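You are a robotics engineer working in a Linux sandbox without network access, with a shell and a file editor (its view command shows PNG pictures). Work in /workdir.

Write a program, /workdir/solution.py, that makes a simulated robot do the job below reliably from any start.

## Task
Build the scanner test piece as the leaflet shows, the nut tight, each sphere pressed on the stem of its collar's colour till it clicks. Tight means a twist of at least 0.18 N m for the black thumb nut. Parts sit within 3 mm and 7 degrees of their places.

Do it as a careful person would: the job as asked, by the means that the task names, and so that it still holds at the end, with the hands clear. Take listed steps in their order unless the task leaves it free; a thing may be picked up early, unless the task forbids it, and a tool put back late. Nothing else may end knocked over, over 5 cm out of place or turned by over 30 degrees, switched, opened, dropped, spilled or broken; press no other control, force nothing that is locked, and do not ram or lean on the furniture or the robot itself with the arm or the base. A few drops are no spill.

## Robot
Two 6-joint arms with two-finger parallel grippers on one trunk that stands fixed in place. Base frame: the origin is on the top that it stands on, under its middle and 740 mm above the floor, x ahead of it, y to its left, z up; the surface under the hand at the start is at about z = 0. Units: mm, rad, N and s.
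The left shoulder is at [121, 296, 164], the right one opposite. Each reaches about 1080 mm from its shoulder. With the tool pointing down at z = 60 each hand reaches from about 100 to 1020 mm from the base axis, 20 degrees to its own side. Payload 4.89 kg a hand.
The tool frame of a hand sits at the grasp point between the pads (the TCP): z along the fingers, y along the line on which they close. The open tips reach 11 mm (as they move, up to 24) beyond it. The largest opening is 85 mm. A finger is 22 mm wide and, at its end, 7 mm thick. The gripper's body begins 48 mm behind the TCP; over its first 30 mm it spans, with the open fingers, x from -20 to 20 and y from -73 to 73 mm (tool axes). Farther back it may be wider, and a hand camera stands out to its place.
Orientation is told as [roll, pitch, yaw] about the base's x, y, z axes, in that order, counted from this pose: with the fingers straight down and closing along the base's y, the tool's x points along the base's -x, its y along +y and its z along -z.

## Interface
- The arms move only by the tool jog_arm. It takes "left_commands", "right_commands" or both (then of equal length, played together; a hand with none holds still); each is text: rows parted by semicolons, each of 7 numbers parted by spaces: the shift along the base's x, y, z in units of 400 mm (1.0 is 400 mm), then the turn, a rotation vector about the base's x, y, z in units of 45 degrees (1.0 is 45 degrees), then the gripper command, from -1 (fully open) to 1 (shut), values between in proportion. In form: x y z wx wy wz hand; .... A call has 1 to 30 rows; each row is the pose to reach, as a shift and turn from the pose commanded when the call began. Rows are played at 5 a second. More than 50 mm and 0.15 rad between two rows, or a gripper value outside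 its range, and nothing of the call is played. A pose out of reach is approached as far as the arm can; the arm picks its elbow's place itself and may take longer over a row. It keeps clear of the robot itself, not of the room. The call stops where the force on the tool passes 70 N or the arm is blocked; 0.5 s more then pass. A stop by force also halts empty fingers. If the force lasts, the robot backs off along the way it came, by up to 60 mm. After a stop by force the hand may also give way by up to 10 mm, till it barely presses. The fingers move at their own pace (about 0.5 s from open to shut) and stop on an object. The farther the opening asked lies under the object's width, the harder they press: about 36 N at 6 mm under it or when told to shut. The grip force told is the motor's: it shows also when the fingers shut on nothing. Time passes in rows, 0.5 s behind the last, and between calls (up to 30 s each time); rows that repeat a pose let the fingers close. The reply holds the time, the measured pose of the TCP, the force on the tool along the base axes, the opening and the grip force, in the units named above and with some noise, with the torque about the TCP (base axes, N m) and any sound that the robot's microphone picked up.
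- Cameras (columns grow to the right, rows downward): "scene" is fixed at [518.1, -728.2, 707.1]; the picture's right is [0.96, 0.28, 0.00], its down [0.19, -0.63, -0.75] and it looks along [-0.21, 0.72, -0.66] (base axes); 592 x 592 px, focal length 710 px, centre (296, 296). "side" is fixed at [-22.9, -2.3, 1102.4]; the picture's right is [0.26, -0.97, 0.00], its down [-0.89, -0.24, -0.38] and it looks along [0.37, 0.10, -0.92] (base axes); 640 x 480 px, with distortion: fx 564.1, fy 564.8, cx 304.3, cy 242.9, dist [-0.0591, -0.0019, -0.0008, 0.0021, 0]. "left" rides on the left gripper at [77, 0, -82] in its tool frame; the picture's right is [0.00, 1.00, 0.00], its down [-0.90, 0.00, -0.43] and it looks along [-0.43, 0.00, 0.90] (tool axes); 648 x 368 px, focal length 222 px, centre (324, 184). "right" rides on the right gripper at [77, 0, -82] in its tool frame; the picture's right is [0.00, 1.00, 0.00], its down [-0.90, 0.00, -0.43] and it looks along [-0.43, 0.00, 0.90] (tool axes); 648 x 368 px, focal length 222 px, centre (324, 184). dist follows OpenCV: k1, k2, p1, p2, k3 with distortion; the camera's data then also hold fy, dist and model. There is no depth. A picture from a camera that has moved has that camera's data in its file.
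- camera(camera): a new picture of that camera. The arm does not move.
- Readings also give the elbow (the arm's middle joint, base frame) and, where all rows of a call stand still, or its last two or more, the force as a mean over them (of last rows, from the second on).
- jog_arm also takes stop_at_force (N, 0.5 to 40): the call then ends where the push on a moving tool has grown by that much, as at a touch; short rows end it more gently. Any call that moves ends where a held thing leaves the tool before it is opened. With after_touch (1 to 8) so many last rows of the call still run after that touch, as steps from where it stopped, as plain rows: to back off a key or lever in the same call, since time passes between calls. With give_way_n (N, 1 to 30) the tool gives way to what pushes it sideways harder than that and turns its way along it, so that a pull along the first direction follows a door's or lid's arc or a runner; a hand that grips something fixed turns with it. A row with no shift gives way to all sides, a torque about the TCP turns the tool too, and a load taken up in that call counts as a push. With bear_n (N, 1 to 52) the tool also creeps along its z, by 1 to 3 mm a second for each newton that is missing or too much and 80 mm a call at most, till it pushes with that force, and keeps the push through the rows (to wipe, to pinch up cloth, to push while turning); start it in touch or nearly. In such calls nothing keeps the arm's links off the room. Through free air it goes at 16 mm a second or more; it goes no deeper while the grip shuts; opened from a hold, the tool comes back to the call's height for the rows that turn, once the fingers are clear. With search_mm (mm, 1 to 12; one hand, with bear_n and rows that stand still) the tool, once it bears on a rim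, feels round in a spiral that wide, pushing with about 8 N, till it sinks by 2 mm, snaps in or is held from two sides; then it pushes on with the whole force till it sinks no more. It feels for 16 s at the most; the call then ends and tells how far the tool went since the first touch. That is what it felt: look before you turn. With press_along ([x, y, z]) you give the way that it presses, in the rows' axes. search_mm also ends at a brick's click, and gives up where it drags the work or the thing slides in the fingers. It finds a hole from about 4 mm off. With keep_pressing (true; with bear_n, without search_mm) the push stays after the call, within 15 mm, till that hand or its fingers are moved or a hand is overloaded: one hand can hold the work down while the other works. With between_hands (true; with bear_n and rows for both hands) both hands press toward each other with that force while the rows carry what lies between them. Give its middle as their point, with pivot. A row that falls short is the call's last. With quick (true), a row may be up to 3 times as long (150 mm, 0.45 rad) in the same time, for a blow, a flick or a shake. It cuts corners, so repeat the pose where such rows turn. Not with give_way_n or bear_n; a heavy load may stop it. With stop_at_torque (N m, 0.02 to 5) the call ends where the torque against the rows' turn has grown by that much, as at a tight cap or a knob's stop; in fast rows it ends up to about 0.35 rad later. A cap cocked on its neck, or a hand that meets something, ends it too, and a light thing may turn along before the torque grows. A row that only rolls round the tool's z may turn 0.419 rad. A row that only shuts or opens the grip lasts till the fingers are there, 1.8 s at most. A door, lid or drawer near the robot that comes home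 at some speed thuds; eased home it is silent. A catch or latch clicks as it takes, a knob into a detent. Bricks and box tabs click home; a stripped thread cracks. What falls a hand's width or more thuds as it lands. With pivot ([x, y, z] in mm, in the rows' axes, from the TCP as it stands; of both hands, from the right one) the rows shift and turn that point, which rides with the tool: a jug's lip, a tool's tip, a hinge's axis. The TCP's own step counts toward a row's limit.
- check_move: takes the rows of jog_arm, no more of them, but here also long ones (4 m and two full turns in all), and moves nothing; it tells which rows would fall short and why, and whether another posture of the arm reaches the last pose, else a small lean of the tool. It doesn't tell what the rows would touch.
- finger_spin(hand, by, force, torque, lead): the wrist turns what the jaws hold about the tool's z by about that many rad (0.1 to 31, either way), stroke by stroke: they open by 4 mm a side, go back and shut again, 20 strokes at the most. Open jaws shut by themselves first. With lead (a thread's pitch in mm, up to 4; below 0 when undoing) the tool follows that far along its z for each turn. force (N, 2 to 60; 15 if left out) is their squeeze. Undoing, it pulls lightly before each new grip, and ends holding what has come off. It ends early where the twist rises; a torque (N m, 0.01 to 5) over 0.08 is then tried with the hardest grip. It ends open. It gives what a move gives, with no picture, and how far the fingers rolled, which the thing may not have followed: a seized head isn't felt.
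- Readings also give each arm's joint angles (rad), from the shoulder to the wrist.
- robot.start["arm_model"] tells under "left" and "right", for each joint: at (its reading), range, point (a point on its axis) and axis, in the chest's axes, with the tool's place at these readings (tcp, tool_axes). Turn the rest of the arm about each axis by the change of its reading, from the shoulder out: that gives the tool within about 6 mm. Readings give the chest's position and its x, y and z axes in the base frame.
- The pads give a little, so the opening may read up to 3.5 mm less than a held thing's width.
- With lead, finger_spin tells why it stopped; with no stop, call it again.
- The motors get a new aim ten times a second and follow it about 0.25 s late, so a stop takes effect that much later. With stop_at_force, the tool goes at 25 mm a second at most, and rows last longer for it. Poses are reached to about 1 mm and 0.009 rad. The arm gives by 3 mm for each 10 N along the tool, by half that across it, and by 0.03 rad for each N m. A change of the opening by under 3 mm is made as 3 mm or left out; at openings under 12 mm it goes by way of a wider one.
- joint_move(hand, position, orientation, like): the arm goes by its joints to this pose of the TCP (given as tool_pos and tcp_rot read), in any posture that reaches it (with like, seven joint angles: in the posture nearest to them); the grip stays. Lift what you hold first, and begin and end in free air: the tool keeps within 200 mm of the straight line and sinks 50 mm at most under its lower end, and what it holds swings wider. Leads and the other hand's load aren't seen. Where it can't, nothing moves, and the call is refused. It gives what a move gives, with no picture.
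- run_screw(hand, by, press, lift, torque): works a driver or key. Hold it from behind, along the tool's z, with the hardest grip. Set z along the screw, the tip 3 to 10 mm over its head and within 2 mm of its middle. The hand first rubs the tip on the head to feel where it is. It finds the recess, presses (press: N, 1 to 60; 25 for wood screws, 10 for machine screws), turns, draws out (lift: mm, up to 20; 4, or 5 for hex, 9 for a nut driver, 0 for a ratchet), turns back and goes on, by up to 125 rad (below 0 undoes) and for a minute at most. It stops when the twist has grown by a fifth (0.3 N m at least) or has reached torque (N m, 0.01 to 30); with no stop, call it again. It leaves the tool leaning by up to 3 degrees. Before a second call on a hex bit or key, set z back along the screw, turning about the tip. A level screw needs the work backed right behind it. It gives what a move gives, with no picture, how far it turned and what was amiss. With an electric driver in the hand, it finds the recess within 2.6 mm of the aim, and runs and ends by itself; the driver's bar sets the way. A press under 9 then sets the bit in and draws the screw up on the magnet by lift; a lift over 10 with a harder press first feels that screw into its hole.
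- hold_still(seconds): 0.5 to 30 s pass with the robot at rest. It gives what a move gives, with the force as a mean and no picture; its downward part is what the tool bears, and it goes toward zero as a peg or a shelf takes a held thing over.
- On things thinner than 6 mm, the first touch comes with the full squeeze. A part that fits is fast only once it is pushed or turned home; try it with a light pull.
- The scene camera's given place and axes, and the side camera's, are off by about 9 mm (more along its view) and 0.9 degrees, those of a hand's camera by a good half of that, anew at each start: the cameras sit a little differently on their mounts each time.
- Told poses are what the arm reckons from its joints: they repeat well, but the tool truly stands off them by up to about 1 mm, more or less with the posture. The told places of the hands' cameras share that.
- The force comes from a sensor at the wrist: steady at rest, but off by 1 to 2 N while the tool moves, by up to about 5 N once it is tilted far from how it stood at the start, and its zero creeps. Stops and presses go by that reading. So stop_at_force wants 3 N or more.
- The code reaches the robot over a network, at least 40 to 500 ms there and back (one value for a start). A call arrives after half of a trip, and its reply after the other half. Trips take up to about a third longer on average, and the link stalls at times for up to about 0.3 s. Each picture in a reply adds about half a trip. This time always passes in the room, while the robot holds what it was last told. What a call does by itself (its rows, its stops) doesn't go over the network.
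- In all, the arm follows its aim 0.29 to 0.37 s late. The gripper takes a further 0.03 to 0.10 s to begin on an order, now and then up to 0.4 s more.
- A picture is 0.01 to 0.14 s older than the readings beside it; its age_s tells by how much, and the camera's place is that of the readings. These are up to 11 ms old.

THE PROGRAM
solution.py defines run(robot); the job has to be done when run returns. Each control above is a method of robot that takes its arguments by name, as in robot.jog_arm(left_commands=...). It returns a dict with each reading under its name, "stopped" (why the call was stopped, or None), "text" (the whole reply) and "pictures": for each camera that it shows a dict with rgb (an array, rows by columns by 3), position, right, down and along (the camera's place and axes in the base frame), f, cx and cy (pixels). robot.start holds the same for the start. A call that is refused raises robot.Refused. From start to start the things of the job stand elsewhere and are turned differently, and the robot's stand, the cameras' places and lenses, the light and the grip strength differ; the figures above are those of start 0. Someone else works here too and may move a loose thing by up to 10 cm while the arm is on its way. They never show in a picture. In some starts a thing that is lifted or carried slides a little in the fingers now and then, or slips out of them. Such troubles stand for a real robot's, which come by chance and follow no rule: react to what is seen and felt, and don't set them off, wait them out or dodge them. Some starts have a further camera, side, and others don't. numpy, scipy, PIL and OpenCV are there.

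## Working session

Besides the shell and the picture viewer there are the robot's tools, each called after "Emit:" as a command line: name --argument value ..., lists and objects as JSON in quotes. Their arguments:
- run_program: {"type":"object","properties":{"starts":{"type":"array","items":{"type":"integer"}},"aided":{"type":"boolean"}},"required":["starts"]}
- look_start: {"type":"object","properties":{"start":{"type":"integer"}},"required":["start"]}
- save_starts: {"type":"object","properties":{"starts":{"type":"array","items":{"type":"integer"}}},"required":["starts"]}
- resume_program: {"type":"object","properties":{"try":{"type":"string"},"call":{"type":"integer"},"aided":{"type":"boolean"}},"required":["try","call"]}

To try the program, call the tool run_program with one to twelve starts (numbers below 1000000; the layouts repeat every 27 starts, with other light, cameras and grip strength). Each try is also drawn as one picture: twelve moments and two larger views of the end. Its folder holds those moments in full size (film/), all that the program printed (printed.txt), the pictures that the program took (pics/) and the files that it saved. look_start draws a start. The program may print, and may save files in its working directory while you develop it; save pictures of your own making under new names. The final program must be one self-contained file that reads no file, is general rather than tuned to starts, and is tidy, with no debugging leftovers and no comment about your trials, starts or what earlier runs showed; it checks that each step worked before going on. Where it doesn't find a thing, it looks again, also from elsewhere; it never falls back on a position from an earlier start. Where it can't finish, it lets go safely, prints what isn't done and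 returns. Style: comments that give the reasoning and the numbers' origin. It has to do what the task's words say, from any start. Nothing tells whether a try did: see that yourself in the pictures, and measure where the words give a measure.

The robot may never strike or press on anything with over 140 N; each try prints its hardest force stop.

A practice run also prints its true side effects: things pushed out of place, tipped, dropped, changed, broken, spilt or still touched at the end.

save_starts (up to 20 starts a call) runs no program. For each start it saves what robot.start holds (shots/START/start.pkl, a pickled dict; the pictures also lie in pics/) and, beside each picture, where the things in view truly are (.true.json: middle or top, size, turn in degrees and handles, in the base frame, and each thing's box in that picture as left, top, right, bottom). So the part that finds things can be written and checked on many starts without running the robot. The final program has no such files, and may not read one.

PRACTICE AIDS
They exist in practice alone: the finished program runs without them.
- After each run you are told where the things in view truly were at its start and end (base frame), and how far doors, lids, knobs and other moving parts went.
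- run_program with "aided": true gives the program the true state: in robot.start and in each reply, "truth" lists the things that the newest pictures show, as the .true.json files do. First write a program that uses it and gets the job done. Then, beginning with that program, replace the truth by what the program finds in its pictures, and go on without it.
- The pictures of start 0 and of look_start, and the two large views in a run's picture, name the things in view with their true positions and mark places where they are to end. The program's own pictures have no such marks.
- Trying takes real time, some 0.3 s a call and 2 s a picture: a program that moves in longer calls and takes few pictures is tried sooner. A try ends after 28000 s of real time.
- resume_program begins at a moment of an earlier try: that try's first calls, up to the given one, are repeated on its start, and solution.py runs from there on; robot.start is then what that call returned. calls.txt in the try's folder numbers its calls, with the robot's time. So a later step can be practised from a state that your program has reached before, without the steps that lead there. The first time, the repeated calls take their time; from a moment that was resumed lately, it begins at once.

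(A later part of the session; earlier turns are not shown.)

```bash
cd /workdir && cat src/40_vision.py
```

```text
# ---------------------------------------------------------------- pictures

# The hand camera in the tool frame: the picture's right, down and line of sight.
CAMERA = frame(np.c_[Y, (-0.9026, 0, -0.4305), (-0.4305, 0, 0.9026)], (77, 0, -82))
TABLE_GREEN = np.array([0.748, 1.0, 0.929])   # the table's colour under white light
HUES = {RED: (-20, 12), ORANGE: (12, 35), YELLOW: (35, 70), GREEN: (105, 160), BLUE: (195, 245)}
# The mix of red, green and blue that sets each colour off from grey and from the table.
TINTS = {RED: (1, -0.5, -0.5), ORANGE: (1, -0.2, -0.8), YELLOW: (0.6, 0.4, -1), GREEN: (-0.2, 1, -0.8),
         BLUE: (-0.2, -0.8, 1), DARK: (-0.2, -0.4, -0.3)}


def sample(image, pixels, nearest=False, outside=0):
    """The image at pixel places of any shape."""
    flat = np.reshape(pixels, (-1, 2)).astype(np.float32)
    rows = np.resize(flat, (len(flat) // 1024 + 1, 1024, 2))   # remap wants under 32767 a side
    values = cv2.remap(image, rows, None, cv2.INTER_NEAREST if nearest else cv2.INTER_LINEAR,
                       borderValue=outside)
    return values.reshape(rows.size // 2, -1)[:len(flat)].reshape(np.shape(pixels)[:-1] + image.shape[2:])


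def flat_grid(xs, ys, z):
    return np.stack(np.broadcast_arrays(np.asarray(xs, float)[None], np.asarray(ys, float)[:, None], z), -1)


class View:
    """A hand camera's picture, balanced to white, with a colour label for each pixel."""

    def __init__(self, arm, picture, rods):
        self.arm, self.gap, self.rods, self.rgb = arm, arm.gap, rods, picture['rgb']
        # The camera is placed from the tool's reading, so that the error of this
        # reading drops out of a short move to what the picture shows.
        self.tool = arm.tool.copy()
        self.told = self.tool @ CAMERA
        self.focal, self.centre = picture['f'], np.array([picture['cx'], picture['cy']]) - 0.5
        self.develop()

    def develop(self):
        """Applies what is known so far of the camera's mount and colour cast."""
        self.pose = self.told @ self.arm.mount
        self.place, self.world = self.pose[:3, 3], inverse(self.pose)
        self.image = cv2.GaussianBlur((self.rgb / self.arm.cast).astype(np.float32), (0, 0), 0.6)
        hue, saturation, value = cv2.split(cv2.cvtColor(self.image, cv2.COLOR_RGB2HSV))
        self.labels = np.where((saturation < 0.13) & (value > 95), LIGHT, OTHER).astype(np.uint8)
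        self.labels[(value < 95) & (saturation * value < 22)] = DARK
        self.labels[(abs(hue - 165) < 25) & (abs(saturation - 0.3) < 0.15) & (value > 50)] = TABLE
        for label, (low, high) in HUES.items():
            self.labels[((hue - low) % 360 < high - low) & (saturation > 0.48) & (value > 50)] = label
        self.slopes = [cv2.Sobel(self.image, -1, dx, 1 - dx, scale=1 / 8) for dx in (1, 0)]
        # How far the camera sees at each pixel before the robot itself is in the way.
        centres, radii = rod_balls(self.rods)
        hand = hand_balls(self.gap)
        hand = hand[(hand[:, 2] > -95) & (hand[:, 0] < 30)]   # the rest is beside the lens
        centres = np.vstack([centres[0], apply(self.tool, hand[:, :3])])
        radii = np.r_[radii + 18, hand[:, 3] + 1]   # the arms' feet flare out
        ranges, shell = length(centres - self.place), Ball(1.08, 0).skin()   # a hull as large as the unit ball
        self.sight = np.full(self.labels.shape, 1e4, np.float32)
        for k in np.argsort(-ranges):
            self.paint(self.sight, centres[k] + radii[k] * shell, ranges[k])

    def project(self, points):
        local = apply(self.world, points)
        ahead = local[..., 2:]
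        return np.where(ahead > 5, self.focal * local[..., :2] / np.maximum(ahead, 5) + self.centre, -9999.0)

    def paint(self, image, points, value):
        """Fills the convex hull of the points."""
        pixels = self.project(points)
        pixels = pixels[pixels[:, 0] > -9999]
        if len(pixels) > 2:
            cv2.fillConvexPoly(image, cv2.convexHull(np.rint(pixels).astype(np.int32)), value)

    def without(self, things, grow=2.0):
        """The labels with the robot and these things blanked out."""
        labels = np.where(self.sight < 1e4, HIDDEN, self.labels).astype(np.uint8)
        for thing in things:
            for piece in thing.pieces:
                skin = piece.skin()
                self.paint(labels, apply(thing.pose, skin + grow * np.sign(np.round(skin - piece.middle, 3))), HIDDEN)
        return labels

    def label_at(self, points, labels=None):
        pixels = self.project(points)
        found = sample(self.labels if labels is None else labels, pixels, True, HIDDEN)
        return np.where(length(points - self.place) > sample(self.sight, pixels, True), HIDDEN, found)


def colour_cast(views):
    """The camera's tint, from the table, which fills much of these pictures."""
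    rgb = np.vstack([view.rgb[::4, ::4].reshape(-1, 3) for view in views]) + 1.0
    ratios = rgb / rgb[:, 1:2]
    table = (rgb[:, 1] > 90) & (abs(ratios - TABLE_GREEN).max(1) < 0.12)
    if table.mean() < 0.05:
        raise Trouble('the table was not seen')
    return np.median(ratios[table], 0) / TABLE_GREEN


# ----------------------------------------------------- the room and the base

CELL = 2.5   # of the plan views, mm
PLAN_X, PLAN_Y = np.arange(0, 900, CELL), np.arange(-750, 950, CELL)


def plan_view(views, z):
    """For each label, the share of the views that show it at each cell of a level plane."""
    seen = np.array([view.label_at(flat_grid(PLAN_X, PLAN_Y, z)) for view in views])
    count = np.sum(seen != HIDDEN, 0)
    return [(np.sum(seen == label, 0) / np.maximum(count, 1)).astype(np.float32) for label in range(HIDDEN)]


def best_rectangle(inside, outside, half, yaws, where, rim=10):
    """The pose at which a rectangle holds most of one map, and a rim round it most of another."""
    best = (-np.inf, None)
    size = [int(round(h / CELL)) * 2 + 1 for h in half]
    for yaw in yaws:
        # Turn the maps, so that the rectangle is upright and its sums are box filters.
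        pose = level(*np.mean(where, 1), 0, yaw)
        reach = np.arange(-(r := length(np.ptp(where, axis=1)) / 2 + max(half) + rim), r, CELL)
        grid = apply(pose, flat_grid(reach, reach, 0))
        cells = (grid[..., :2] - (PLAN_X[0], PLAN_Y[0])) / CELL

        def band(values, wide, narrow):
            sums = [cv2.boxFilter(values, -1, (size[0] + 2 * n, size[1] + 2 * n), normalize=False) for n in (wide, narrow)]
            areas = [(size[0] + 2 * n) * (size[1] + 2 * n) for n in (wide, narrow)]
            return (sums[0] - sums[1]) / (areas[0] - areas[1])

        cells_wide = int(rim / CELL)
        inner = sample(inside, cells)
        score = (band(inner, 0, -cells_wide) + band(sample(outside, cells), cells_wide, 0)
                 + cv2.blur(inner, size) / 2)
        score[np.any((grid[..., :2] < np.min(where, 1)) | (grid[..., :2] > np.max(where, 1)), -1)] = -np.inf
        at = np.unravel_index(np.argmax(score), score.shape)
        if score[at] > best[0]:
            best = (score[at], level(*grid[at], yaw))
    return best


def dots_seen(view, base_pose, radius, labels=None):
    """The white dots found within so many mm of where the base's pose puts them, as (numbers, pixels)."""
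    step, half = 0.5, 7.0
    near, far = np.arange(-half, half + 0.1, step), np.arange(-half - radius, half + radius + 0.1, step)
    disc = np.clip(0.5 + (3 - length(flat_grid(near, near, 0))) / 1.2, 0, 1).astype(np.float32)
    numbers, pixels = [], []
    for number, dot in enumerate(DOTS):
        patch = sample(view.image, view.project(apply(base_pose, dot + flat_grid(far, far, 0)))).min(2)
        match = cv2.matchTemplate(patch, disc, cv2.TM_CCOEFF_NORMED)
        row, column = np.unravel_index(np.argmax(match[1:-1, 1:-1]), np.subtract(match.shape, 2)) + np.array([1, 1])
        # The peak's place between the cells, from a parabola through its neighbours.
        peak = [at + (a - c) / (2 * min(a - 2 * b + c, -1e-6)) for at, (a, b, c) in
                ((column, match[row, column - 1:column + 2]), (row, match[row - 1:row + 2, column]))]
        point = apply(base_pose, dot + (*(step * np.array(peak) - radius), 0))
        if (match[row, column] > 0.85 and np.ptp(patch[row:row + len(near), column:column + len(near)]) > 40
                and np.all(view.label_at(point + 4 * around(4), labels) != HIDDEN)):
            numbers.append(number)
            pixels.append(view.project(point))
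    return np.array(numbers, int), np.reshape(pixels, (-1, 2))


def nudge(values):
    return frame(turn(values[3:]), values[:3])


def calibrate(views, base_pose):
    """Fits the base's pose and this hand's camera mount to the dots in its views; returns the pose."""
    arm = views[0].arm
    for radius in (16, 6, 2.5):
        seen = [dots_seen(view, base_pose, radius) for view in views]
        if sum(len(numbers) >= 3 for numbers, _ in seen) < 3:
            raise Trouble('too few of the dots on the base were seen')

        def misses(x):
            pose, rows = base_pose @ level(*x[6:8], 0, x[8]), [x[:6] / (10, 10, 10, 0.02, 0.02, 0.02) * 0.3]
            for view, (numbers, pixels) in zip(views, seen):
                local = apply(inverse(view.told @ nudge(x[:6])) @ pose, DOTS[numbers])
                rows.append((view.focal * local[:, :2] / local[:, 2:] + view.centre - pixels).ravel())
            return np.concatenate(rows)

        start = np.r_[arm.mount[:3, 3], turn_vector(arm.mount[:3, :3]), 0, 0, 0]
        x = least_squares(misses, start, loss='soft_l1', f_scale=0.3, x_scale='jac').x
        arm.mount = nudge(x[:6])
        note('calibrate', arm.hand, x, np.std(misses(x)[6:]), len(misses(x)) // 2 - 3)  #dev
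        base_pose = base_pose @ level(*x[6:8], 0, x[8])
        for view in views:
            view.develop()
    return base_pose


def base_in(view, base_pose, things):
    """The base's pose as this one picture has it, and so free of the arm's error in this posture."""
    numbers, pixels = dots_seen(view, base_pose, 5, view.without(things))
    if len(numbers) < 2:
        return None

    def misses(x):
        seen = view.project(apply(base_pose @ nudge(x), DOTS[numbers]))
        return np.r_[(seen - pixels).ravel(), 0.25 * x / (1.5, 1.5, 0.6, 0.002, 0.002, 0.01)]

    result = least_squares(misses, np.zeros(6), loss='soft_l1', f_scale=0.4, x_scale='jac')
    note('base_in', numbers, result.x[:3], np.degrees(result.x[3:]), np.abs(result.fun[:-6]).max())  #dev
    return base_pose @ nudge(result.x) if np.median(np.abs(result.fun[:-6])) < 0.6 else None


def find_base(views):
    """The base's pose to a few mm: a dark slab, turned so that the rings have their colours."""
    shares = plan_view(views, BASE_TOP)
    _, pose = best_rectangle(shares[DARK], 1 - shares[DARK] - shares[OTHER], (130, 80), np.radians(range(0, 180, 3)),
                             ((120, 520), (-250, 250)))

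    def rings(pose):
        near = flat_grid(np.arange(-22, 23, 2), np.arange(-22, 23, 2), 0)
        return sum(sample(shares[colour], (apply(pose, near + (*at, 0))[..., :2] - (PLAN_X[0], PLAN_Y[0])) / CELL).sum()
                   for colour, at, _, _ in COLOURS.values())

    return max((pose, pose @ level(0, 0, 0, np.pi)), key=rings)


def find_walls(views):
    """x of the wall ahead and y of the one to the left: where the table ends."""
    table = cv2.erode((plan_view(views, 0.0)[TABLE] > 0.5).astype(np.uint8), np.ones((3, 3)))
    return np.array([cells[np.flatnonzero(table.sum(axis) > 12)[-1]] + CELL for axis, cells in enumerate((PLAN_X, PLAN_Y))])


def find_leaflet(views, wall):
    """Its pose, from the straight edge along which it meets the table."""
    table = plan_view(views, 0.0)[TABLE]
    _, pose = best_rectangle(1 - table, table, (20, 210), np.radians(np.arange(-10, 10.1, 0.5)),
                             ((380, wall - 100), (-300, 300)))
    return pose @ shift(-20 * X) @ LEAFLET_LEAN


def find_board(board, views, side):
    shares = plan_view(views, BOARD_TOP)
    _, pose = best_rectangle(shares[LIGHT], shares[TABLE], (130, 115), np.radians(range(-30, 31, 2)),
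                             ((150, 480), (side * 80, side * 520)))
    return fit(board, pose, views, (20, 20, 0, 0, 0, 0.2), reaches=(6, 4, 2, 2))


# ------------------------------------------------- fitting shapes to edges

def in_sight(points, eye, distance, steps):
    """Which points the eye sees, past whatever the distance function stands for."""
    probes = points[:, None] + unit(eye - points)[:, None] * steps[:, None]
    return distance(probes.reshape(-1, 3), 1.0).reshape(len(points), len(steps)).min(1) > -0.3


class Edges:
    """The edges that a thing at a pose shows in a view: points, their normals in the picture, weights."""

    def __init__(self, thing, pose, view, others=()):
        eye, rows = apply(inverse(pose), view.place), []
        for piece in thing.pieces:
            points, ways, outline = piece.edges(eye)
            rows.append(np.c_[points, ways, np.where(outline, 1, 0.5)])
        rows = np.vstack(rows)
        if len(thing.pieces) > 1:
            rows = rows[in_sight(rows[:, :3], eye, thing.local_distance, np.arange(0.9, 7, 0.5) ** 2)]
        line = along(apply(pose, thing.middle), view.place, 10)
        for other in others:
            if other is not thing and other.distance(line, 200).min() < thing.reach:
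                rows = rows[in_sight(apply(pose, rows[:, :3]), view.place, other.distance, np.arange(1, 220, 4))]
        self.view, self.points, self.weights = view, apply(pose, rows[:, :3]), rows[:, 6]
        ways = unit(view.project(self.points + 0.1 * rows[:, 3:6] @ pose[:3, :3].T) - view.project(self.points))
        self.normals = ways[:, ::-1] * (1, -1)
        # To either side of each edge, is the thing's own colour due?
        across = 1.6 * self.normals @ view.pose[:3, :2].T
        self.sides = np.stack([self.points + across, self.points - across])
        self.due = coloured(thing, eye, apply(inverse(pose), self.sides.reshape(-1, 3))).reshape(2, -1)
        self.tints = np.outer(self.due[0] * 1.0 - self.due[1], TINTS.get(thing.colour, (0, 0, 0))).astype(np.float32)

    def contrast(self, pixels):
        """How sharply the picture changes across each edge, less its change along it.

        Where the thing's colour ends, only that colour counts, so that shadows do not mislead.
        """
        right, down = (sample(slope, pixels) for slope in self.view.slopes)
        u, v = self.normals.T[..., None].astype(np.float32)
        across, lengthwise = right * u + down * v, right * v - down * u
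        tinted = np.sum(across * self.tints, -1) - np.abs(np.sum(lengthwise * self.tints, -1))
        return np.maximum(np.where(self.tints.any(1), 2 * tinted, length(across) - length(lengthwise)), 0)


def coloured(thing, eye, points):
    """Whether the eye first meets a piece of the thing's own colour on its way to each point."""
    depth, own = np.full(len(points), np.inf), np.zeros(len(points), bool)
    if thing.colour in TINTS:
        probes = (points[:, None] + unit(points - eye)[:, None] * np.arange(-30, 31, 1.5)[:, None]).reshape(-1, 3)
        for piece in thing.pieces:
            if not isinstance(piece, Hole):
                inside = piece.distance(probes).reshape(len(points), 41) < 0
                first = np.where(inside.any(1), np.argmax(inside, 1), np.inf)
                own, depth = np.where(first < depth, piece.colour == thing.colour, own), np.minimum(first, depth)
    return own


def sureness(strength):
    """From 0 to 1. Grain makes about 2 grey levels a pixel, a faint edge about 8."""
    return strength / (strength + 8)


def likeness(part, pose, views, others=(), offsets=np.zeros((1, 3))):
    """From 0 to 1, how well the pictures show the part at this pose, for each offset from it."""
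    edge, edge_count, agreed, disputed = np.zeros((4, len(offsets)))
    for view in views:
        edges = Edges(part, pose, view, others)
        points = edges.points + offsets[:, None]
        seen = edges.weights * (view.label_at(points) != HIDDEN)
        edge += np.sum(seen * sureness(edges.contrast(view.project(points))), 1)
        edge_count += seen.sum(1)
        labels = view.label_at(edges.sides + offsets[:, None, None])
        agreed += np.sum(edges.due & (labels == part.colour), (1, 2))
        disputed += np.sum((edges.due != (labels == part.colour)) & (labels != HIDDEN), (1, 2))
    colour = (agreed + 2) / (agreed + disputed / 2 + 4) if part.colour else 1
    return edge / (edge_count + 8) * colour


def fit(thing, pose, views, spread=(10, 10, 10, 0.5, 0.5, 0.5), anchor=None, others=(), reaches=(4, 3, 2, 1.2, 1)):
    """Moves the pose till the thing's edges lie on edges in the pictures.

    spread: how far it is expected to be off, along and about the anchor's axes.
    reaches: how many mm each round looks to either side for an edge.
    """
    anchor = shift(apply(pose, thing.middle)) if anchor is None else anchor
    start, x, prior = pose, np.zeros(6), np.diag(1 / np.maximum(spread, 1e-5) ** 2)
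    for reach in reaches:
        slopes, misses, weights = [np.zeros((0, 6))], [[]], [[]]
        for view in views:
            edges = Edges(thing, pose, view, others)
            points, normals, local = edges.points, edges.normals, apply(view.world, edges.points)
            scale = view.focal / max(length(apply(pose, thing.middle) - view.place), 50)   # pixels a mm
            window = max(reach * scale, 1.5) + 0.5
            offsets = along(-window, window, 0.5)
            profile = edges.contrast(view.project(points) + offsets[:, None, None] * normals).T
            left, middle, right = profile[:, :-2], profile[:, 1:-1], profile[:, 2:]
            merit = sureness(middle) * (middle > left) * (middle >= right) * np.exp(-0.7 * (offsets[1:-1] / window) ** 2)
            at = np.arange(len(points)), np.argmax(merit, 1)
            between = (left[at] - right[at]) / (2 * np.minimum(left[at] - 2 * middle[at] + right[at], -1e-6))
            miss = offsets[1:-1][at[1]] + np.clip(between, -0.5, 0.5) * (offsets[1] - offsets[0])
            depth = np.maximum(local[:, 2:], 5)
            push = view.focal / depth * np.c_[normals, -np.sum(normals * local[:, :2], 1) / depth[:, 0]] @ view.pose[:3, :3].T
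            lever = points - anchor[:3, 3] - anchor[:3, :3] @ x[:3]
            slopes.append(np.c_[push @ anchor[:3, :3], np.cross(lever, push) @ anchor[:3, :3]] / scale)
            misses.append(miss / scale)
            weights.append(edges.weights * merit[at] ** 2 * (view.label_at(points) != HIDDEN) * scale ** 2)
        slopes, misses, weights = np.vstack(slopes), np.concatenate(misses), np.concatenate(weights)
        step = np.zeros(6)
        for tolerance in reach * np.array([1.0, 0.6, 0.4, 0.3]):
            # Neighbouring points share their errors, so each is trusted to a pixel only.
            trust = weights / (1 + ((misses - slopes @ step) / tolerance) ** 2) ** 2
            step = np.linalg.solve(slopes.T * trust @ slopes + prior, slopes.T * trust @ misses - prior @ x)
        x = np.r_[x[:3] + step[:3], turn_vector(turn(step[3:]) @ turn(x[3:]))]
        pose = anchor @ nudge(x) @ inverse(anchor) @ start
    return pose


# ------------------------------------------------------------ finding parts

def resting_turns(part):
    """The ways the part may lie: flat, or propped on a board's edge, or on its side."""
    if part.kind == 'plate':
        return [turn(yaw * Z) for yaw in np.radians(np.arange(0, 90, 9))]
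    tilts = {'nut': {20: 6, 43: 10, 90: 8}, 'cone': {18: 8, 110: 12}, 'stem': {90: 24},
             'sphere': {40: 8, 73: 14, 102: 12}}[part.kind]
    return [np.eye(3)] + [turn(np.radians(tilt) * axis) for tilt, count in tilts.items() for axis in around(count)]


def clues(part, views, known):
    """Spots where the part's colour, or a plate's hole, shows in several views; the best first."""
    spots = []
    for z in {'stem': (40.0, 10.0), 'sphere': (14.0,)}.get(part.kind, (17.0,)):
        grid = flat_grid(PLAN_X[:300], PLAN_Y, z)
        votes, count = np.zeros((2, *grid.shape[:2]), np.float32)
        for view in views:
            pixels = view.project(grid)
            labels = view.label_at(grid, view.without(known))
            near = (length(grid - view.place) < 1.8 * view.place[2]) & (labels != HIDDEN)
            if part.kind == 'plate':
                # The hole is darker than every point of a ring on the plate's top.
                grey = cv2.GaussianBlur(sample(view.image, pixels).min(2) * near, (0, 0), 0.8)
                ring = np.zeros((11, 11), np.uint8)
                cv2.circle(ring, (5, 5), 5, 1)
                vote = np.clip((cv2.erode(grey, ring) - grey) / 60, 0, 1)
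            else:
                vote = cv2.blur((labels == part.colour).astype(np.float32), (7, 7))
            votes += vote * near
            count += near
        votes = cv2.GaussianBlur(votes / (count + 1), (0, 0), 1.2)
        peaks = (votes == cv2.dilate(votes, np.ones((13, 13)))) & (votes > 0.004)
        spots += zip(votes[peaks], grid[peaks])
    return [spot for _, spot in sorted(spots, key=lambda pair: -pair[0])]


def best_views(views, spot, count=4):
    showing = [view for view in views if np.mean(view.label_at(spot + 12 * around(6)) != HIDDEN) > 0.6]
    return sorted(showing, key=lambda view: length(view.place - spot))[:count]


def match(part, spot, views, others):
    """The part's best pose near a spot, and its likeness."""
    views = best_views(views, spot)
    span = np.arange(-15, 15.1, 2.5) if part.kind == 'sphere' else np.arange(-8, 8.1, 2)
    floors = (0.0, BOARD_TOP, BASE_TOP) if others[0].distance(spot[None])[0] < 12 else (0.0, BOARD_TOP)
    offsets = np.vstack([flat_grid(span, span, floor).reshape(-1, 3) for floor in floors])
    guesses = []
    for rotation in resting_turns(part):
        pose = frame(rotation, (*(spot - rotation @ part.marked.middle)[:2], -(part.skin @ rotation[2]).min()))
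        scores = likeness(part, pose, views, offsets=offsets)
        guesses.append((scores.max(), shift(offsets[np.argmax(scores)]) @ pose))
    poses = [fit(part, pose, views, others=others) for _, pose in sorted(guesses, key=lambda pair: -pair[0])[:3]]
    return max(((likeness(part, pose, views, others)[0], pose) for pose in poses), key=lambda pair: pair[0])
```

```bash
cd /workdir && cat src/50_plan.py src/60_job.py
```

```text
# ------------------------------------------------------------------- grips

APPROACH = 45.0      # the fingers come and go along their own line from this far
HOVER = 10.0         # a held part is measured this far over what takes it
LEAST_ROOM = 0.8     # for the fingertips; a light touch of the table does no harm


def holds(part):
    """Ways to hold a part, as its poses in the tool frame, and what each one risks.

    The fingers always close across the part's axis, so that they square it up.
    They may be pitched about that line, and touch it with any spot of the pads.
    """
    poses, risks = [], []
    for pitch, across, depth in itertools.product(np.radians(range(-90, 91, 15)), (0, -3.5, 3.5, -6.5, 6.5),
                                                  (3.5, 5, 7, 10, 14)):
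        held = frame(turn(pitch * Y) @ DOWN, (across, 0, tip_reach(part.width) - depth)) @ shift(-part.grip_point)
        margin = min(depth, PAD_WIDTH / 2 - abs(across))
        risk = 0.5 * max(8 - margin, 0) + 0.05 * abs(across) + abs(pitch) * (0.7 if part.kind == 'sphere' else 4)
        if part.kind == 'sphere':
            # Seen from too nearly above, the ball hides its collar.
            risk += 6 * max(0.65 - angle(apply(inverse(held), CAMERA[:3, 3]) - part.grip_point, Z), 0)
        poses.append(held)
        risks.append(risk)
    return np.array(poses), np.array(risks)


class Stances:
    """Where a hand may stand to hold a part at a pose: for each hold, at any turn about the part's axis."""

    def __init__(self, room, arm, part, pose, held, rise):
        self.room, self.arm, self.part, self.rise = room, arm, part, rise
        count = 4 if part.kind == 'plate' else 24
        spins = frame(turn(np.arange(count)[:, None] * 2 * np.pi / count * Z))
        self.tools = pose @ spins @ inverse(np.reshape(held, (-1, 1, 4, 4)))
        # A first cost, from what is quick to tell: reach, lean and the room for the pads.
        tools, corners = self.tools.reshape(-1, 4, 4), np.vstack(pad_corners(part.width))
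        pads = room.ball_clearance(carried(tools, corners), np.zeros(len(corners)), (part,))
        cost = (0.2 * length((joints_for(arm.hand, tools) - arm.joints) * JOINT_WEIGHT)
                + angle(tools[:, :3, 2], -Z) + 0.5 * np.maximum(4 - pads, 0))
        self.cost = np.where(np.isnan(cost) | (pads < LEAST_ROOM), np.inf, cost).reshape(-1, count)

    def best(self, hold=0):
        """The cost, the tool's pose and the opening with which the whole arm has most room."""
        good = np.isfinite(self.cost[hold])
        tools, cost, width = self.tools[hold, good], self.cost[hold, good], self.part.width
        result = np.inf, None, None

        def room_at(poses, gap):
            return self.room.clearance(self.arm, joints_for(self.arm.hand, poses), gap, (self.part,))

        for rise in (0, self.rise, self.rise / 2):
            good = room_at(shift(rise * Z) @ tools, width) > LEAST_ROOM
            tools, cost = tools[good], cost[good]
        for opening, extra in ((width + 14, 0), (width + 7, 1.5)):
            if len(tools) and result[0] > cost.min() + extra:
                least = np.min([room_at(tools @ shift(-back * Z), opening) for back in (0, APPROACH / 2, APPROACH)], 0)
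                # Raised off the support, what is left is the room to the neighbours.
                aside = self.room.hand_clearance(shift(6 * Z) @ tools, opening, (self.part,))
                total = np.where(least > LEAST_ROOM, cost + extra + 0.7 * np.maximum(6.5 - aside, 0), np.inf)
                if total.min() < result[0]:
                    result = total.min(), tools[np.argmin(total)], opening
        return result


def choose_hold(room, arm, part, goal):
    """The best way to take a part that also lets the hand set it at the goal.

    Returns the part's pose in the tool frame, the tool's pose and the opening, or None.
    """
    held, risks = holds(part)
    ends = [Stances(room, arm, part, pose, held, rise) for pose, rise in
            ((part.pose, part.lift), (goal, part.entry + HOVER)) if pose is not None]
    bounds = risks + sum(end.cost.min(1) for end in ends)
    best_cost, best = np.inf, None
    for hold in np.argsort(bounds):
        if bounds[hold] >= best_cost - 0.2:
            break
        cost, tool, opening = ends[0].best(hold)
        if np.isfinite(cost):
            cost += risks[hold] + sum(end.best(hold)[0] for end in ends[1:])
            if cost < best_cost:
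                best_cost, best = cost, (held[hold], tool, opening)
    note('hold', part.name, arm.hand, best_cost, best and describe(part, *best))  #dev
    return best


def aligned(part, pose, seat):
    """The seat, turned about the part's axis so that the part at this pose has to turn least."""
    local = inverse(seat) @ pose
    yaw = yaw_of(swing(local[:3, 2], Z) @ local[:3, :3])
    return seat @ level(0, 0, 0, np.round(yaw / (np.pi / 2)) * np.pi / 2 if part.kind == 'plate' else yaw)


def pointing(target, back):
    """Tool poses that point at a target from so far back, from above and aslant, at any roll."""
    leans = [np.eye(3)] + [turn(np.radians(tilt) * axis) for tilt in (22, 44) for axis in around(8)]
    rotations = np.array([lean @ turn(roll * np.pi / 6 * Z) @ DOWN for lean in leans for roll in range(12)])
    return frame(rotations, target - back * rotations[:, :, 2])


def lookouts(room, arm, target, back, earlier=(), axis=None, skip=()):
    """Poses from which the hand's camera sees the target, the best first.

    A good one is near, close to the arm's posture, off the earlier lines of
    sight, and side-on to the given axis.
    """
    poses = np.vstack([pointing(target, back + more) for more in (0, 60, 140)])
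    joints, eyes = joints_for(arm.hand, poses), (poses @ CAMERA)[:, :3, 3]
    cost = (0.8 * length((joints - arm.joints) * JOINT_WEIGHT) + length(eyes - target) / 60
            + 2 * np.maximum(angle(eyes - target, Z) - 0.8, 0))
    for view in earlier:
        cost += 4 * np.maximum(0.8 - angle(eyes - target, view.place - target), 0)
    if axis is not None:
        cost += 2 * (unit(eyes - target) @ axis) ** 2
    order = np.argsort(cost)[:np.isfinite(cost).sum()]
    for batch in np.array_split(order, len(order) // 16 + 1):
        for k in batch[room.clearance(arm, joints[batch], arm.gap, load=arm.load) > 15]:
            if room.distance(along(target, eyes[k], 6)[3:], skip).min() > 4:
                yield poses[k]


# ----------------------------------------------------------------- the job

SIDES = {'left': 1, 'right': -1}
PARK = (340, 430, 300)
# Where the left camera surveys from, as x, y, z, yaw and pitch; the right one mirrors it.
# They show the base from all round and at several rolls, as the calibration needs.
SURVEY = [(330, 400, 290, 0, 0), (330, 350, 280, 45, 0), (330, 130, 290, 0, 0), (330, -20, 270, -90, 0),
          (280, 60, 270, 90, 10), (210, 170, 290, 0, 25), (250, 390, 290, 0, 25), (400, 350, 280, -45, 25)]
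SEARCH_SPOTS = flat_grid((150, 320, 480), (-480, -300, -110, 110, 300, 480), 15).reshape(-1, 3)
# The least likeness of a true part; look-alikes stay about a fifth under it.
LIKE = {'plate': 0.52, 'nut': 0.52, 'cone': 0.45, 'stem': 0.4, 'sphere': 0.27}
THREAD_PITCH, THREAD_LENGTH = 1.25, 7.5   # M8; the nut drops on the stud to this far over its seat
NUT_TWIST = 0.28                          # N m; half as much again as is asked for


class Job:
    def __init__(self, robot):
        self.robot = robot
        self.arms = {hand: Arm(robot, hand) for hand in SIDES}
        self.room = Room(self.arms)
        self.base, self.parts = make_base(), make_parts()
        self.boards = [make_board(False), make_board(True)]
        # Stands for whatever has not been seen yet; a stem in its holder is 116 tall.
        self.unseen = Thing('unseen', [Block(250, 700, 0, 125, at=(450, 0))], np.eye(4))

    @property
    def things(self):
        return [thing for thing in self.room.things if thing.pose is not None and thing is not self.unseen]

    # Moving and looking

    def park(self, arm):
        pose = frame(DOWN, np.multiply(PARK, (1, SIDES[arm.hand], 1)))
        if length(arm.aim[:3, 3] - pose[:3, 3]) > 10:
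            self.room.go(arm, pose, None if arm.load else 85)

    def take_turn(self, arm):
        """Only one arm works at a time; the other waits out of its way."""
        self.park(self.room.other(arm))
        return arm

    def arms_for(self, place):
        """The arm on that side first."""
        return sorted(self.arms.values(), key=lambda arm: -SIDES[arm.hand] * place[1])

    def snap(self, arm):
        picture = self.robot.camera(camera=arm.hand)['pictures'][arm.hand]
        return View(arm, picture, links(arm.hand, arm.joints)[1][:5] + self.room.other(arm).rods() + TRUNK)

    def look(self, arm, target, back=85, opening=85, **wishes):
        """A picture of the target from the best place that the arm gets to."""
        for pose in itertools.islice(lookouts(self.room, arm, target, back, **wishes), 3):
            try:
                self.room.go(arm, pose, None if arm.load else opening)
            except Trouble:
                continue
            return self.snap(arm)
        raise Trouble('no place to look from')

    # Finding things

    def survey(self):
        # Till they are seen, the walls and the leaflet are taken to be as near as they can be.
        leaflet = make_leaflet(360)
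        leaflet.pose = shift(425 * X) @ LEAFLET_LEAN
        self.room.walls, self.room.things = np.array([645.0, 580.0]), [leaflet, self.unseen]
        for arm in self.arms.values():
            arm.line(shift(max(320 - arm.aim[2, 3], 0) * Z) @ arm.aim, in_air=True)
        views = []
        for hand, side in SIDES.items():
            arm = self.take_turn(self.arms[hand])
            for x, y, z, yaw, pitch in SURVEY:
                rotation = turn(np.radians(side * yaw) * Z) @ turn(np.radians(pitch) * Y) @ DOWN
                self.room.go(arm, frame(rotation, (x, side * y, z) - rotation @ CAMERA[:3, 3]), 85)
                views.append(self.snap(arm))
            arm.cast = colour_cast(views[-len(SURVEY):])
        for view in views:
            view.develop()
        rough = find_base(views)
        for arm in self.arms.values():
            self.base.pose = calibrate([view for view in views if view.arm is arm], rough)
        self.room.walls, leaflet = find_walls(views), make_leaflet()
        leaflet.pose = find_leaflet(views, self.room.walls[0])
        for board, side in zip(self.boards, (-1, 1)):
            board.pose = find_board(board, views, side)
        self.room.things = [self.base, leaflet, *self.boards, *self.parts, self.unseen]
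        for part in self.parts:
            self.recognise(part, views)
        for part in self.parts:
            part.last_seen = self.boards[part.kind in ('stem', 'sphere')].place
            if part.pose is None:
                self.search(part, views)
        self.unseen.pose = None

    def recognise(self, part, views):
        """Tries the spots that hint at the part, and takes the first that clearly is it.

        Returns the places of doubtful matches, the likeliest first.
        """
        part.pose, matches = None, []
        for spot in clues(part, views, [thing for thing in self.things if thing not in self.boards])[:8]:
            matches.append(match(part, spot, views, self.things))
            if matches[-1][0] > 1.15 * LIKE[part.kind]:
                break
        matches.sort(key=lambda pair: -pair[0])
        if matches and matches[0][0] > LIKE[part.kind]:
            part.pose = matches[0][1]
        note('recognise', part.name, np.round([m[0] for m in matches], 2), part.pose is not None and where(part))  #dev
        return [apply(pose, part.middle) for score, pose in matches if score > 0.5 * LIKE[part.kind]]

    def search(self, part, views=()):
        """Looks over the table till the part is found, first where it was and at what might be it."""
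        near, views, visited = part.last_seen, list(views), []
        spots = [near, near, *sorted(SEARCH_SPOTS, key=lambda spot: length(spot - near))]
        part.pose, self.unseen.pose = None, np.eye(4)
        try:
            doubtful = self.recognise(part, views) if views else []
            while part.pose is None:
                doubtful = [spot for spot in doubtful if sum(length(spot - other) < 30 for other in visited) < 2]
                if not (doubtful or spots) or len(visited) > 30:
                    raise Trouble(f'the {part.name} was not found')
                spot = np.array([*(doubtful or spots).pop(0)[:2], 15])
                visited.append(spot)
                with contextlib.suppress(Trouble):
                    views.append(self.look(self.take_turn(self.arms_for(spot)[0]), spot, 150,
                                           earlier=views[-1:], skip=(self.unseen,)))
                    doubtful = self.recognise(part, views)
        finally:
            self.unseen.pose = None

    def inspect(self, part):
        """Measures the part's pose in two close-ups, and returns them."""
        for _ in range(3):
            if part.pose is None:
                self.search(part)
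            arm, views = self.take_turn(self.arms_for(part.place)[0]), []
            axis = part.pose[:3, 2] if part.kind in ('stem', 'sphere') else None
            for _ in range(2):
                views.append(self.look(arm, part.place, earlier=views, axis=axis, skip=(part,)))
            pose = fit(part, part.pose, views, others=self.things)
            marked = apply(part.pose, part.marked.middle)
            score, pose = max((likeness(part, pose, views, self.things)[0], pose), match(part, marked, views, self.things),
                              key=lambda pair: pair[0])
            part.last_seen, part.pose = part.place, pose
            note('inspect', part.name, score, where(part), part.place - part.last_seen); keep('inspect', part, views)  #dev
            if score > LIKE[part.kind]:
                return views
            self.search(part, views)
        raise Trouble(f'the {part.name} could not be made out')

    # Picking up

    def fetch(self, part):
        """Takes the part in a hand, and returns that arm."""
        views = self.inspect(part)
        for goal, arm in itertools.product((self.base.pose @ part.seat, None), self.arms_for(part.place)):
            if plan := choose_hold(self.room, self.take_turn(arm), part, goal):
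                break
        else:
            raise Trouble(f'no hand can get at the {part.name}')
        held, tool, opening = plan
        self.room.go(arm, tool @ shift(-APPROACH * Z), opening)
        # The last picture counts most: it shares the arm's error with the grasp.
        view, grasp = self.snap(arm), inverse(part.pose) @ tool
        pose = fit(part, part.pose, views + [view], others=self.things, reaches=(2, 1.2, 1))
        pose = fit(part, pose, [view], (0.6, 0.6, 0.6, 0, 0, 0), others=self.things, reaches=(1.5, 1))
        score = likeness(part, pose, [view], self.things)[0]
        note('pregrasp', part.name, score, apply(pose, part.middle) - part.place, np.degrees(angle(pose[:3, 2], part.pose[:3, 2]))); keep('pregrasp', part, [view], pose)  #dev
        if score < 0.7 * LIKE[part.kind]:
            raise Trouble(f'the {part.name} is no longer where it was')
        part.pose, tool = pose, pose @ grasp
        arm.line(tool, step=5, stop_at_force=6)
        if length(arm.tool[:3, 3] - tool[:3, 3]) < 2.5:
            arm.fingers(0)
        note('shut', arm.gap, arm.tool[:3, 3] - tool[:3, 3], arm.force)  #dev
        if not arm.grips(part):
            self.let_go(arm, opening)
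            raise Trouble(f'the fingers missed the {part.name}')
        arm.load = part, shift((inverse(arm.tool) @ tool)[:3, 3] * (1, 0, 1)) @ held
        arm.line(shift(part.lift * Z) @ arm.aim, step=12)
        return arm

    def let_go(self, arm, opening):
        arm.play([arm.tool])   # takes the strain off first, or the hand would spring
        arm.fingers(opening)
        arm.load = None
        arm.line(arm.aim @ shift(-APPROACH * Z), step=15, rest=1)

    # Setting in

    def measure_load(self, view):
        """Fits the held part's pose in the fingers, where it may have slid or pivoted."""
        arm, (part, held) = view.arm, view.arm.load
        if not arm.grips(part):
            raise Trouble(f'the {part.name} slipped out of the fingers')
        anchor = view.tool @ shift(apply(held, part.grip_point))
        # Flat pads leave a ball free to roll any way, all else only about their line.
        loose = 0.1 if part.kind == 'sphere' else 0.01
        pose = fit(part, view.tool @ held, [view], (1, 0.5, 1, loose, 0.05, loose), anchor, reaches=(3, 2, 1.2, 1, 1))
        score = likeness(part, pose, [view])[0]
        change = inverse(anchor) @ pose @ inverse(view.tool @ held) @ anchor  #dev
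        note('in hand', part.name, score, change[:3, 3], np.degrees(turn_vector(change[:3, :3]))); keep('hand', part, [view], pose)  #dev
        arm.load, part.pose = (part, inverse(view.tool) @ pose), pose

    def deliver(self, arm):
        """Carries the held part to its seat and sets it in."""
        part, rise = arm.load[0], arm.load[0].entry + HOVER
        _, tool, opening = Stances(self.room, arm, part, self.base.pose @ part.seat, arm.load[1], rise).best()
        if tool is None:
            raise Trouble(f'the {part.name} cannot be set in as it is held')
        self.room.go(arm, shift(rise * Z) @ tool)
        view = self.snap(arm)
        self.measure_load(view)
        base = base_in(view, self.base.pose, [thing for thing in self.parts if thing.pose is not None])
        if base is None:
            raise Trouble('the base is no longer where it was')
        tool = aligned(part, part.pose, base @ part.seat) @ inverse(arm.load[1])
        arm.line(shift((part.entry + 4) * Z) @ tool, step=10)
        play = THREAD_LENGTH if part.kind == 'nut' else 0
        left = self.lower(arm, shift(play * Z) @ tool)
        if left > 2.5:
            arm.line(shift(rise * Z) @ tool, step=10)
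            raise Trouble(f'the {part.name} did not go on')
        if part.kind == 'sphere':
            self.press(arm)
        self.let_go(arm, opening)
        part.pose = self.base.pose @ inverse(base) @ shift(play * Z) @ aligned(part, part.pose, base @ part.seat)
        view = self.snap(arm)
        note('set', part.name, likeness(part, part.pose, [view], self.things)[0]); keep('set', part, [view])  #dev

    def lower(self, arm, tool):
        """Lowers the hand to a pose till it bears on something; returns the height still left."""
        goal = tool[2, 3]
        for force in (5, 5, 7, 9):
            before = arm.tool[2, 3]
            reply = arm.line(shift((goal - 3 - arm.aim[2, 3]) * Z) @ arm.aim, step=2, stop_at_force=force)
            note('lower', force, arm.tool[:3, 3] - tool[:3, 3], arm.force, bool(reply['stopped']))  #dev
            if arm.tool[2, 3] - goal < 2.5:
                break
            arm.play([arm.tool])   # goes along with a chamfer's push to the side
        return arm.tool[2, 3] - goal

    def press(self, arm):
        """Pushes straight down, harder and harder, till the sphere snaps on."""
        snaps = arm.snaps
        for force in (12, 18, 24, 30):
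            arm.play([arm.yielded(-force * share * Z) for share in (0.6, 0.8, 1, 1)])
            note('press', force, arm.tool[:3, 3], arm.force, arm.snaps - snaps)  #dev
            if arm.snaps > snaps:
                return

    def tighten(self, nut):
        """Spins the nut down its stud with the hand upright and centred over it."""
        held = frame(DOWN, (tip_reach(nut.width) - 3) * Z) @ shift(-nut.grip_point)
        arm = self.take_turn(self.arms['right'])
        stances = Stances(self.room, arm, nut, nut.pose, held, 0)
        stances.cost += abs(joints_for(arm.hand, stances.tools)[:, 5])   # leaves the wrist room for its strokes
        stances.cost[np.isnan(stances.cost)] = np.inf
        _, tool, opening = stances.best()
        self.room.go(arm, tool @ shift(-APPROACH * Z), opening)
        view = self.snap(arm)
        base = base_in(view, self.base.pose, [thing for thing in self.parts if thing.pose is not None])
        arm.line(base @ inverse(self.base.pose) @ tool, step=5, stop_at_force=6)
        for _ in range(6):
            reply = self.robot.finger_spin(hand=arm.hand, by=31, lead=THREAD_PITCH, torque=NUT_TWIST)
            arm.read(reply)
            note('spin', reply['stopped'], reply['fingers rolled'], arm.tool[:3, 3] - tool[:3, 3], arm.force)  #dev
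            if reply['stopped']:
                break
        arm.aim = arm.tool.copy()
        self.let_go(arm, opening)
        nut.pose = self.base.pose @ nut.seat

    def build(self, part):
        for _ in range(3):
            try:
                arm = next((arm for arm in self.arms.values() if arm.load), None) or self.fetch(part)
                self.deliver(arm)
                if part.kind == 'nut':
                    self.tighten(part)
                part.built = True
                return
            except Trouble as trouble:
                print(f'{part.name}: {trouble}')
                note('TROUBLE', trouble)  #dev
                for arm in self.arms.values():
                    if arm.load and not arm.grips(part):
                        part.last_seen, part.pose, arm.load = arm.tool[:3, 3], None, None
                        arm.fingers(85)
        raise Trouble('gave up')


def run(robot):
    robot = _Logged(robot)  #dev
    job = Job(robot)
    try:
        job.survey()
        for part in job.parts:
            job.build(part)
        for arm in job.arms.values():
            job.park(arm)
    except Trouble as trouble:
        print(f'Stopped: {trouble}')
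```

```bash
cd /workdir && cat dev/log.py dev/lib.py dev/show.py dev/stats.py dev/t13.py dev/build.py dev/lay.py; ls runs; ls runs/013* | head -30
```

```text
# ---- development only
import pickle as _pickle, time as _time
np.set_printoptions(precision=2, suppress=True, linewidth=200)
_DEV = {'n': 0, 't': 0.0, 'trace': None, 'keep': None}
def note(*a):
    if _DEV['trace']:
        print(_DEV['n'], '%.0fs' % _DEV['t'], *[round(float(x), 2) if isinstance(x, (float, np.floating)) else x for x in a], file=_DEV['trace'], flush=True)
def where(p): return f'{p.place.round(1)} tilt {np.degrees(tilt_of(p.pose)):.1f}'
def describe(part, held, tool, opening):
    g = apply(held, part.grip_point)
    return f'pitch {np.degrees(np.arctan2(-held[0, 2], -held[2, 2])):.0f} across {g[0]:.1f} depth {tip_reach(part.width) - g[2]:.1f} open {opening:.0f} lean {np.degrees(angle(tool[:3, 2], -Z)):.0f}'
def keep(tag, part, views, pose=None):
    if _DEV['keep']:
        _pickle.dump(dict(tag=tag, n=_DEV['n'], name=part.name, pose=part.pose if pose is None else pose, load=views[0].arm.load and views[0].arm.load[1],
                          views=[dict(call=v.call, told=v.told, tool=v.tool, gap=v.gap, rods=v.rods, hand=v.arm.hand, mount=v.arm.mount, cast=v.arm.cast) for v in views],
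                          things={t.name + str(k): t.pose for k, t in enumerate(_DEV['job'].room.things)}), _DEV['keep']); _DEV['keep'].flush()
_view_init, _job_init = View.__init__, Job.__init__
def _vi(s, *a): s.call = _DEV['n']; _view_init(s, *a)
def _ji(s, *a): _DEV['job'] = s; _job_init(s, *a)
View.__init__, Job.__init__ = _vi, _ji
class _Logged:
    def __init__(s, robot):
        s._r = robot; s.start = robot.start; s.Refused = robot.Refused; s.f = None
        if not getattr(type(robot), 'offline', False):
            s.f = open('log.pkl', 'wb'); _DEV['trace'] = open('trace.txt', 'w'); _DEV['keep'] = open('keep.pkl', 'wb'); s.put('start', {}, robot.start)
    def put(s, name, kw, o):
        if s.f:
            o = {k: (v if k != 'pictures' else {h: dict(x) for h, x in v.items() if h in ('left', 'right')}) for k, v in o.items()}
            _pickle.dump((name, kw, o), s.f); s.f.flush()
    def __getattr__(s, name):
        def call(**kw):
            o = getattr(s._r, name)(**kw); _DEV['n'] += 1; _DEV['t'] = o.get('time_s', _DEV['t']); s.put(name, kw, o)
            if o.get('stopped') and 'as much as was asked' not in o['stopped']: note('STOPPED', o['stopped'][:150])
            for line in o.get('text', '').splitlines():
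                if line.startswith('heard'): note(line)
            return o
        return call
import sys,glob,types,time
sys.path[:0]=['/workdir/dev']
from logs import *
from build import build
open('/tmp/sol_dev.py','w').write(build()); sys.path.insert(0,'/tmp')
import sol_dev as S
from sol_dev import *
np.set_printoptions(precision=2,suppress=True,linewidth=200)
class R0:
    def __init__(s,start): s.start=start
def views_of(run,limit=None):
    L=load(run); arms={h:Arm(R0(L[0][2]),h) for h in ('left','right')}; V=[]
    for name,kw,o in L:
        if name=='camera':
            a=arms[kw['camera']]; b=arms['left' if a.hand=='right' else 'right']
            V.append(View(a,o['pictures'][a.hand],links(a.hand,a.joints)[1][:5]+b.rods()+TRUNK))
            if len(V)==limit: break
        elif 'left_tool_pos' in o:
            for a in arms.values(): a.read(o)
    return arms,V
PAL=np.array([(128,128,128),(90,170,140),(255,255,255),(0,0,0),(255,0,0),(255,128,0),(255,255,0),(0,255,0),(0,0,255),(200,0,200)],np.uint8)
NAMES={'thumb nut':'black thumb nut','cone':'gauge cone',**{f'{c} sphere':f'{c} collar sphere' for c in COLOURS}}
def tname(p): return NAMES.get(p.name,p.name)
def prep(run,limit=12):
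    arms,V=views_of(run,limit)
    for a in arms.values(): a.cast=colour_cast([v for v in V[:12] if v.arm is a])
    for v in V: v.develop()
    base=make_base(); b=find_base(V[:12])
    for a in arms.values(): base.pose=calibrate([v for v in V[:12] if v.arm is a],b)
    for v in V[12:]: v.develop()
    return arms,V,base
def overlay(view,things,others=(),k=3,crop=None,poses=None):
    im=cv2.resize(view.rgb,None,fx=k,fy=k,interpolation=cv2.INTER_CUBIC); allp=[]
    for n,t in enumerate(things):
        pose=poses[n] if poses else t.pose
        if pose is None: continue
        P=view.project(Edges(t,pose,view,others).points); allp.append(P)
        for u,v in P:
            if u>-999: cv2.circle(im,(int(round((u+.5)*k*16-8)),int(round((v+.5)*k*16-8))),14,(255,0,255),-1,cv2.LINE_AA,4)
    if crop:
        c=(view.project(apply(poses[0] if poses else things[0].pose,things[0].middle))*k).astype(int); im=np.pad(im,((crop,crop),(crop,crop),(0,0)))
        c=np.clip(c,0,(648*k,368*k)); im=im[c[1]:c[1]+2*crop,c[0]:c[0]+2*crop]
    return im
class A0:
    def __init__(s,d): s.hand,s.mount,s.cast,s.gap,s.tool,s.load=d['hand'],d['mount'],d['cast'],d['gap'],d['tool'],None
def kept(run,tags=None,name=None):
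    """records with .views rebuilt, .part and .things at their poses"""
    L=load(run); out=[]
    with open(f'/workdir/runs/{run}/keep.pkl','rb') as f:
        while True:
            try: r=pickle.load(f)
            except EOFError: break
            if (tags and r['tag'] not in tags) or (name and name not in r['name']): continue
            V=[View(A0(d),L[d['call']][2]['pictures'][d['hand']],d['rods']) for d in r['views']]
            parts=make_parts(); th=[make_base(),make_leaflet(),make_board(False),make_board(True),*parts]
            for t,p in zip(th,r['things'].values()): t.pose=p
            part=next(p for p in parts if p.name==r['name']); part.pose=r['pose']
            out.append(types.SimpleNamespace(tag=r['tag'],n=r['n'],run=run,views=V,part=part,load=r['load'],base=th[0],things=[t for t in th if t.pose is not None]))
    return out
def label(im,text):
    im=np.ascontiguousarray(im); cv2.putText(im,text,(4,14),0,0.45,(255,255,0),1,cv2.LINE_AA); return im
"""show.py run tags name [k crop cols]"""
from lib import *
a=sys.argv; k=int(a[4]) if len(a)>4 else 3; crop=int(a[5]) if len(a)>5 else 150; cols=int(a[6]) if len(a)>6 else 5
R=[r for run in a[1].split(',') for r in kept(run,None if a[2]=='-' else a[2].split(','),None if a[3]=='-' else a[3])]
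sheet([label(overlay(v,[r.part],r.things,k=k,crop=crop or None),f'{r.run[3:]} {r.n} {r.tag}') for r in R for v in r.views],'/workdir/v/a.png',cols=cols)
import sys,re,glob,collections,numpy as np
D=collections.defaultdict(list)
for f in [f for a in sys.argv[1:] for f in sorted(glob.glob(f'/workdir/runs/{a}*/trace.txt'))]:
    name=None
    for l in open(f):
        m=re.search(r'(inspect|pregrasp|in hand|set) (\w+ step plate|thumb nut|cone|\w+ stem|\w+ sphere) ([\d.]+)',l)
        if m: name=m[2].split()[-1] if m[2]!='blue sphere' else 'blue'; D[name,m[1]].append(float(m[3])); first=True
        m=re.search(r'lower \d+ \[([^\]]*)\]',l)
        if m and first: D[name,'left'].append(float(m[1].split()[2])); first=False
for k in sorted(D): v=np.array(D[k]); print(*k,len(v),np.percentile(v,[0,10,50,90,100]).round(2))
from lib import *
from fake import Fake
def setup(r,s):
    job=Job(Fake(S,s%27)); job.room.things=r.things; job.room.walls=np.array([700.,700.]); job.base=r.base
    for a in job.arms.values(): a.joints=joints_for(a.hand,frame(DOWN,np.multiply(PARK,(1,SIDES[a.hand],1))))[0]
    return job
if __name__=='__main__':
    r=kept('013_start5',['inspect'],'medium')[0]; job=setup(r,5); p=r.part; print(p.pose)
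    held,risks=holds(p); arm=job.arms['right']
    st=Stances(job.room,arm,p,p.pose,held,35)
    T=st.tools.reshape(-1,4,4); q=joints_for('right',T); ok=np.isfinite(st.cost.ravel()); print(len(T),np.isfinite(q[:,0]).sum(),ok.sum())
    sl=job.room.body_slack(arm,q[ok],58.); 
    for k,s,qq in sorted(zip(np.flatnonzero(ok),sl,q[ok]),key=lambda x:-x[1])[:6]: print(describe(p,held[k//4],T[k],0),round(s,1),qq)
    ok=np.isfinite(q[:,0]); sl=job.room.body_slack(arm,q[ok],58.); c=job.room.hand_clearance(T[ok],44,(p,))
    for k,s,cc in sorted(zip(np.flatnonzero(ok),sl,c),key=lambda x:-min(x[1],x[2]))[:6]: print(describe(p,held[k//4],T[k],0),round(s,1),round(cc,1))
"""dev: with tracing; final: without the lines marked #dev"""
import sys,glob
def build(dev=True):
    s=''.join(open(f).read() for f in sorted(glob.glob('/workdir/src/*.py')))
    if dev: return s+open('/workdir/dev/log.py').read()
    return ''.join(l for l in s.splitlines(True) if not l.rstrip().endswith('#dev'))
if __name__=='__main__':
    s=build(sys.argv[1]=='dev'); compile(s,'solution.py','exec'); open('/workdir/solution.py','w').write(s); print(len(s.splitlines()),'lines')
import sys; sys.path.insert(0,'/workdir/dev')
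from logs import *
T=truth(0)
print(T['red collar sphere']); print(T['test piece base']); print(T['large step plate'])
for s in range(27):
    T=truth(s); b=T['test piece base']; o=[]
    for n,t in T.items():
        if any(k in n for k in('plate','nut','cone','stem','collar')) and t.get('tilt',0)>4: o.append(f"{n.replace(' collar sphere','S').replace(' step plate','P').replace('black thumb ','').replace('gauge ','')[:9]}({t['centre'][0]:.0f},{t['centre'][1]:.0f},{t['centre'][2]:.0f}){t['tilt']:.0f}")
    print(s,f"B({b['centre'][0]:.0f},{b['centre'][1]:.0f}){b['yaw']:.0f}",' '.join(o))
003_start0
004_start0
005_start0
006_start26
007_start0
008_start26
009_start26
010_start0
010_start1
010_start2
010_start3
010_start4
010_start5
010_start6
010_start7
010_start8
011_start0
012_start2
012_start26
012_start5
013_start0
013_start1
013_start2
013_start4
013_start5
013_start6
runs/013_start0:
calls.txt
film
film.png
keep.pkl
log.pkl
pics
printed.txt
solution.py
trace.txt

runs/013_start1:
calls.txt
film
film.png
keep.pkl
log.pkl
pics
printed.txt
solution.py
trace.txt

runs/013_start2:
calls.txt
film
film.png
keep.pkl
log.pkl
pics
printed.txt
```

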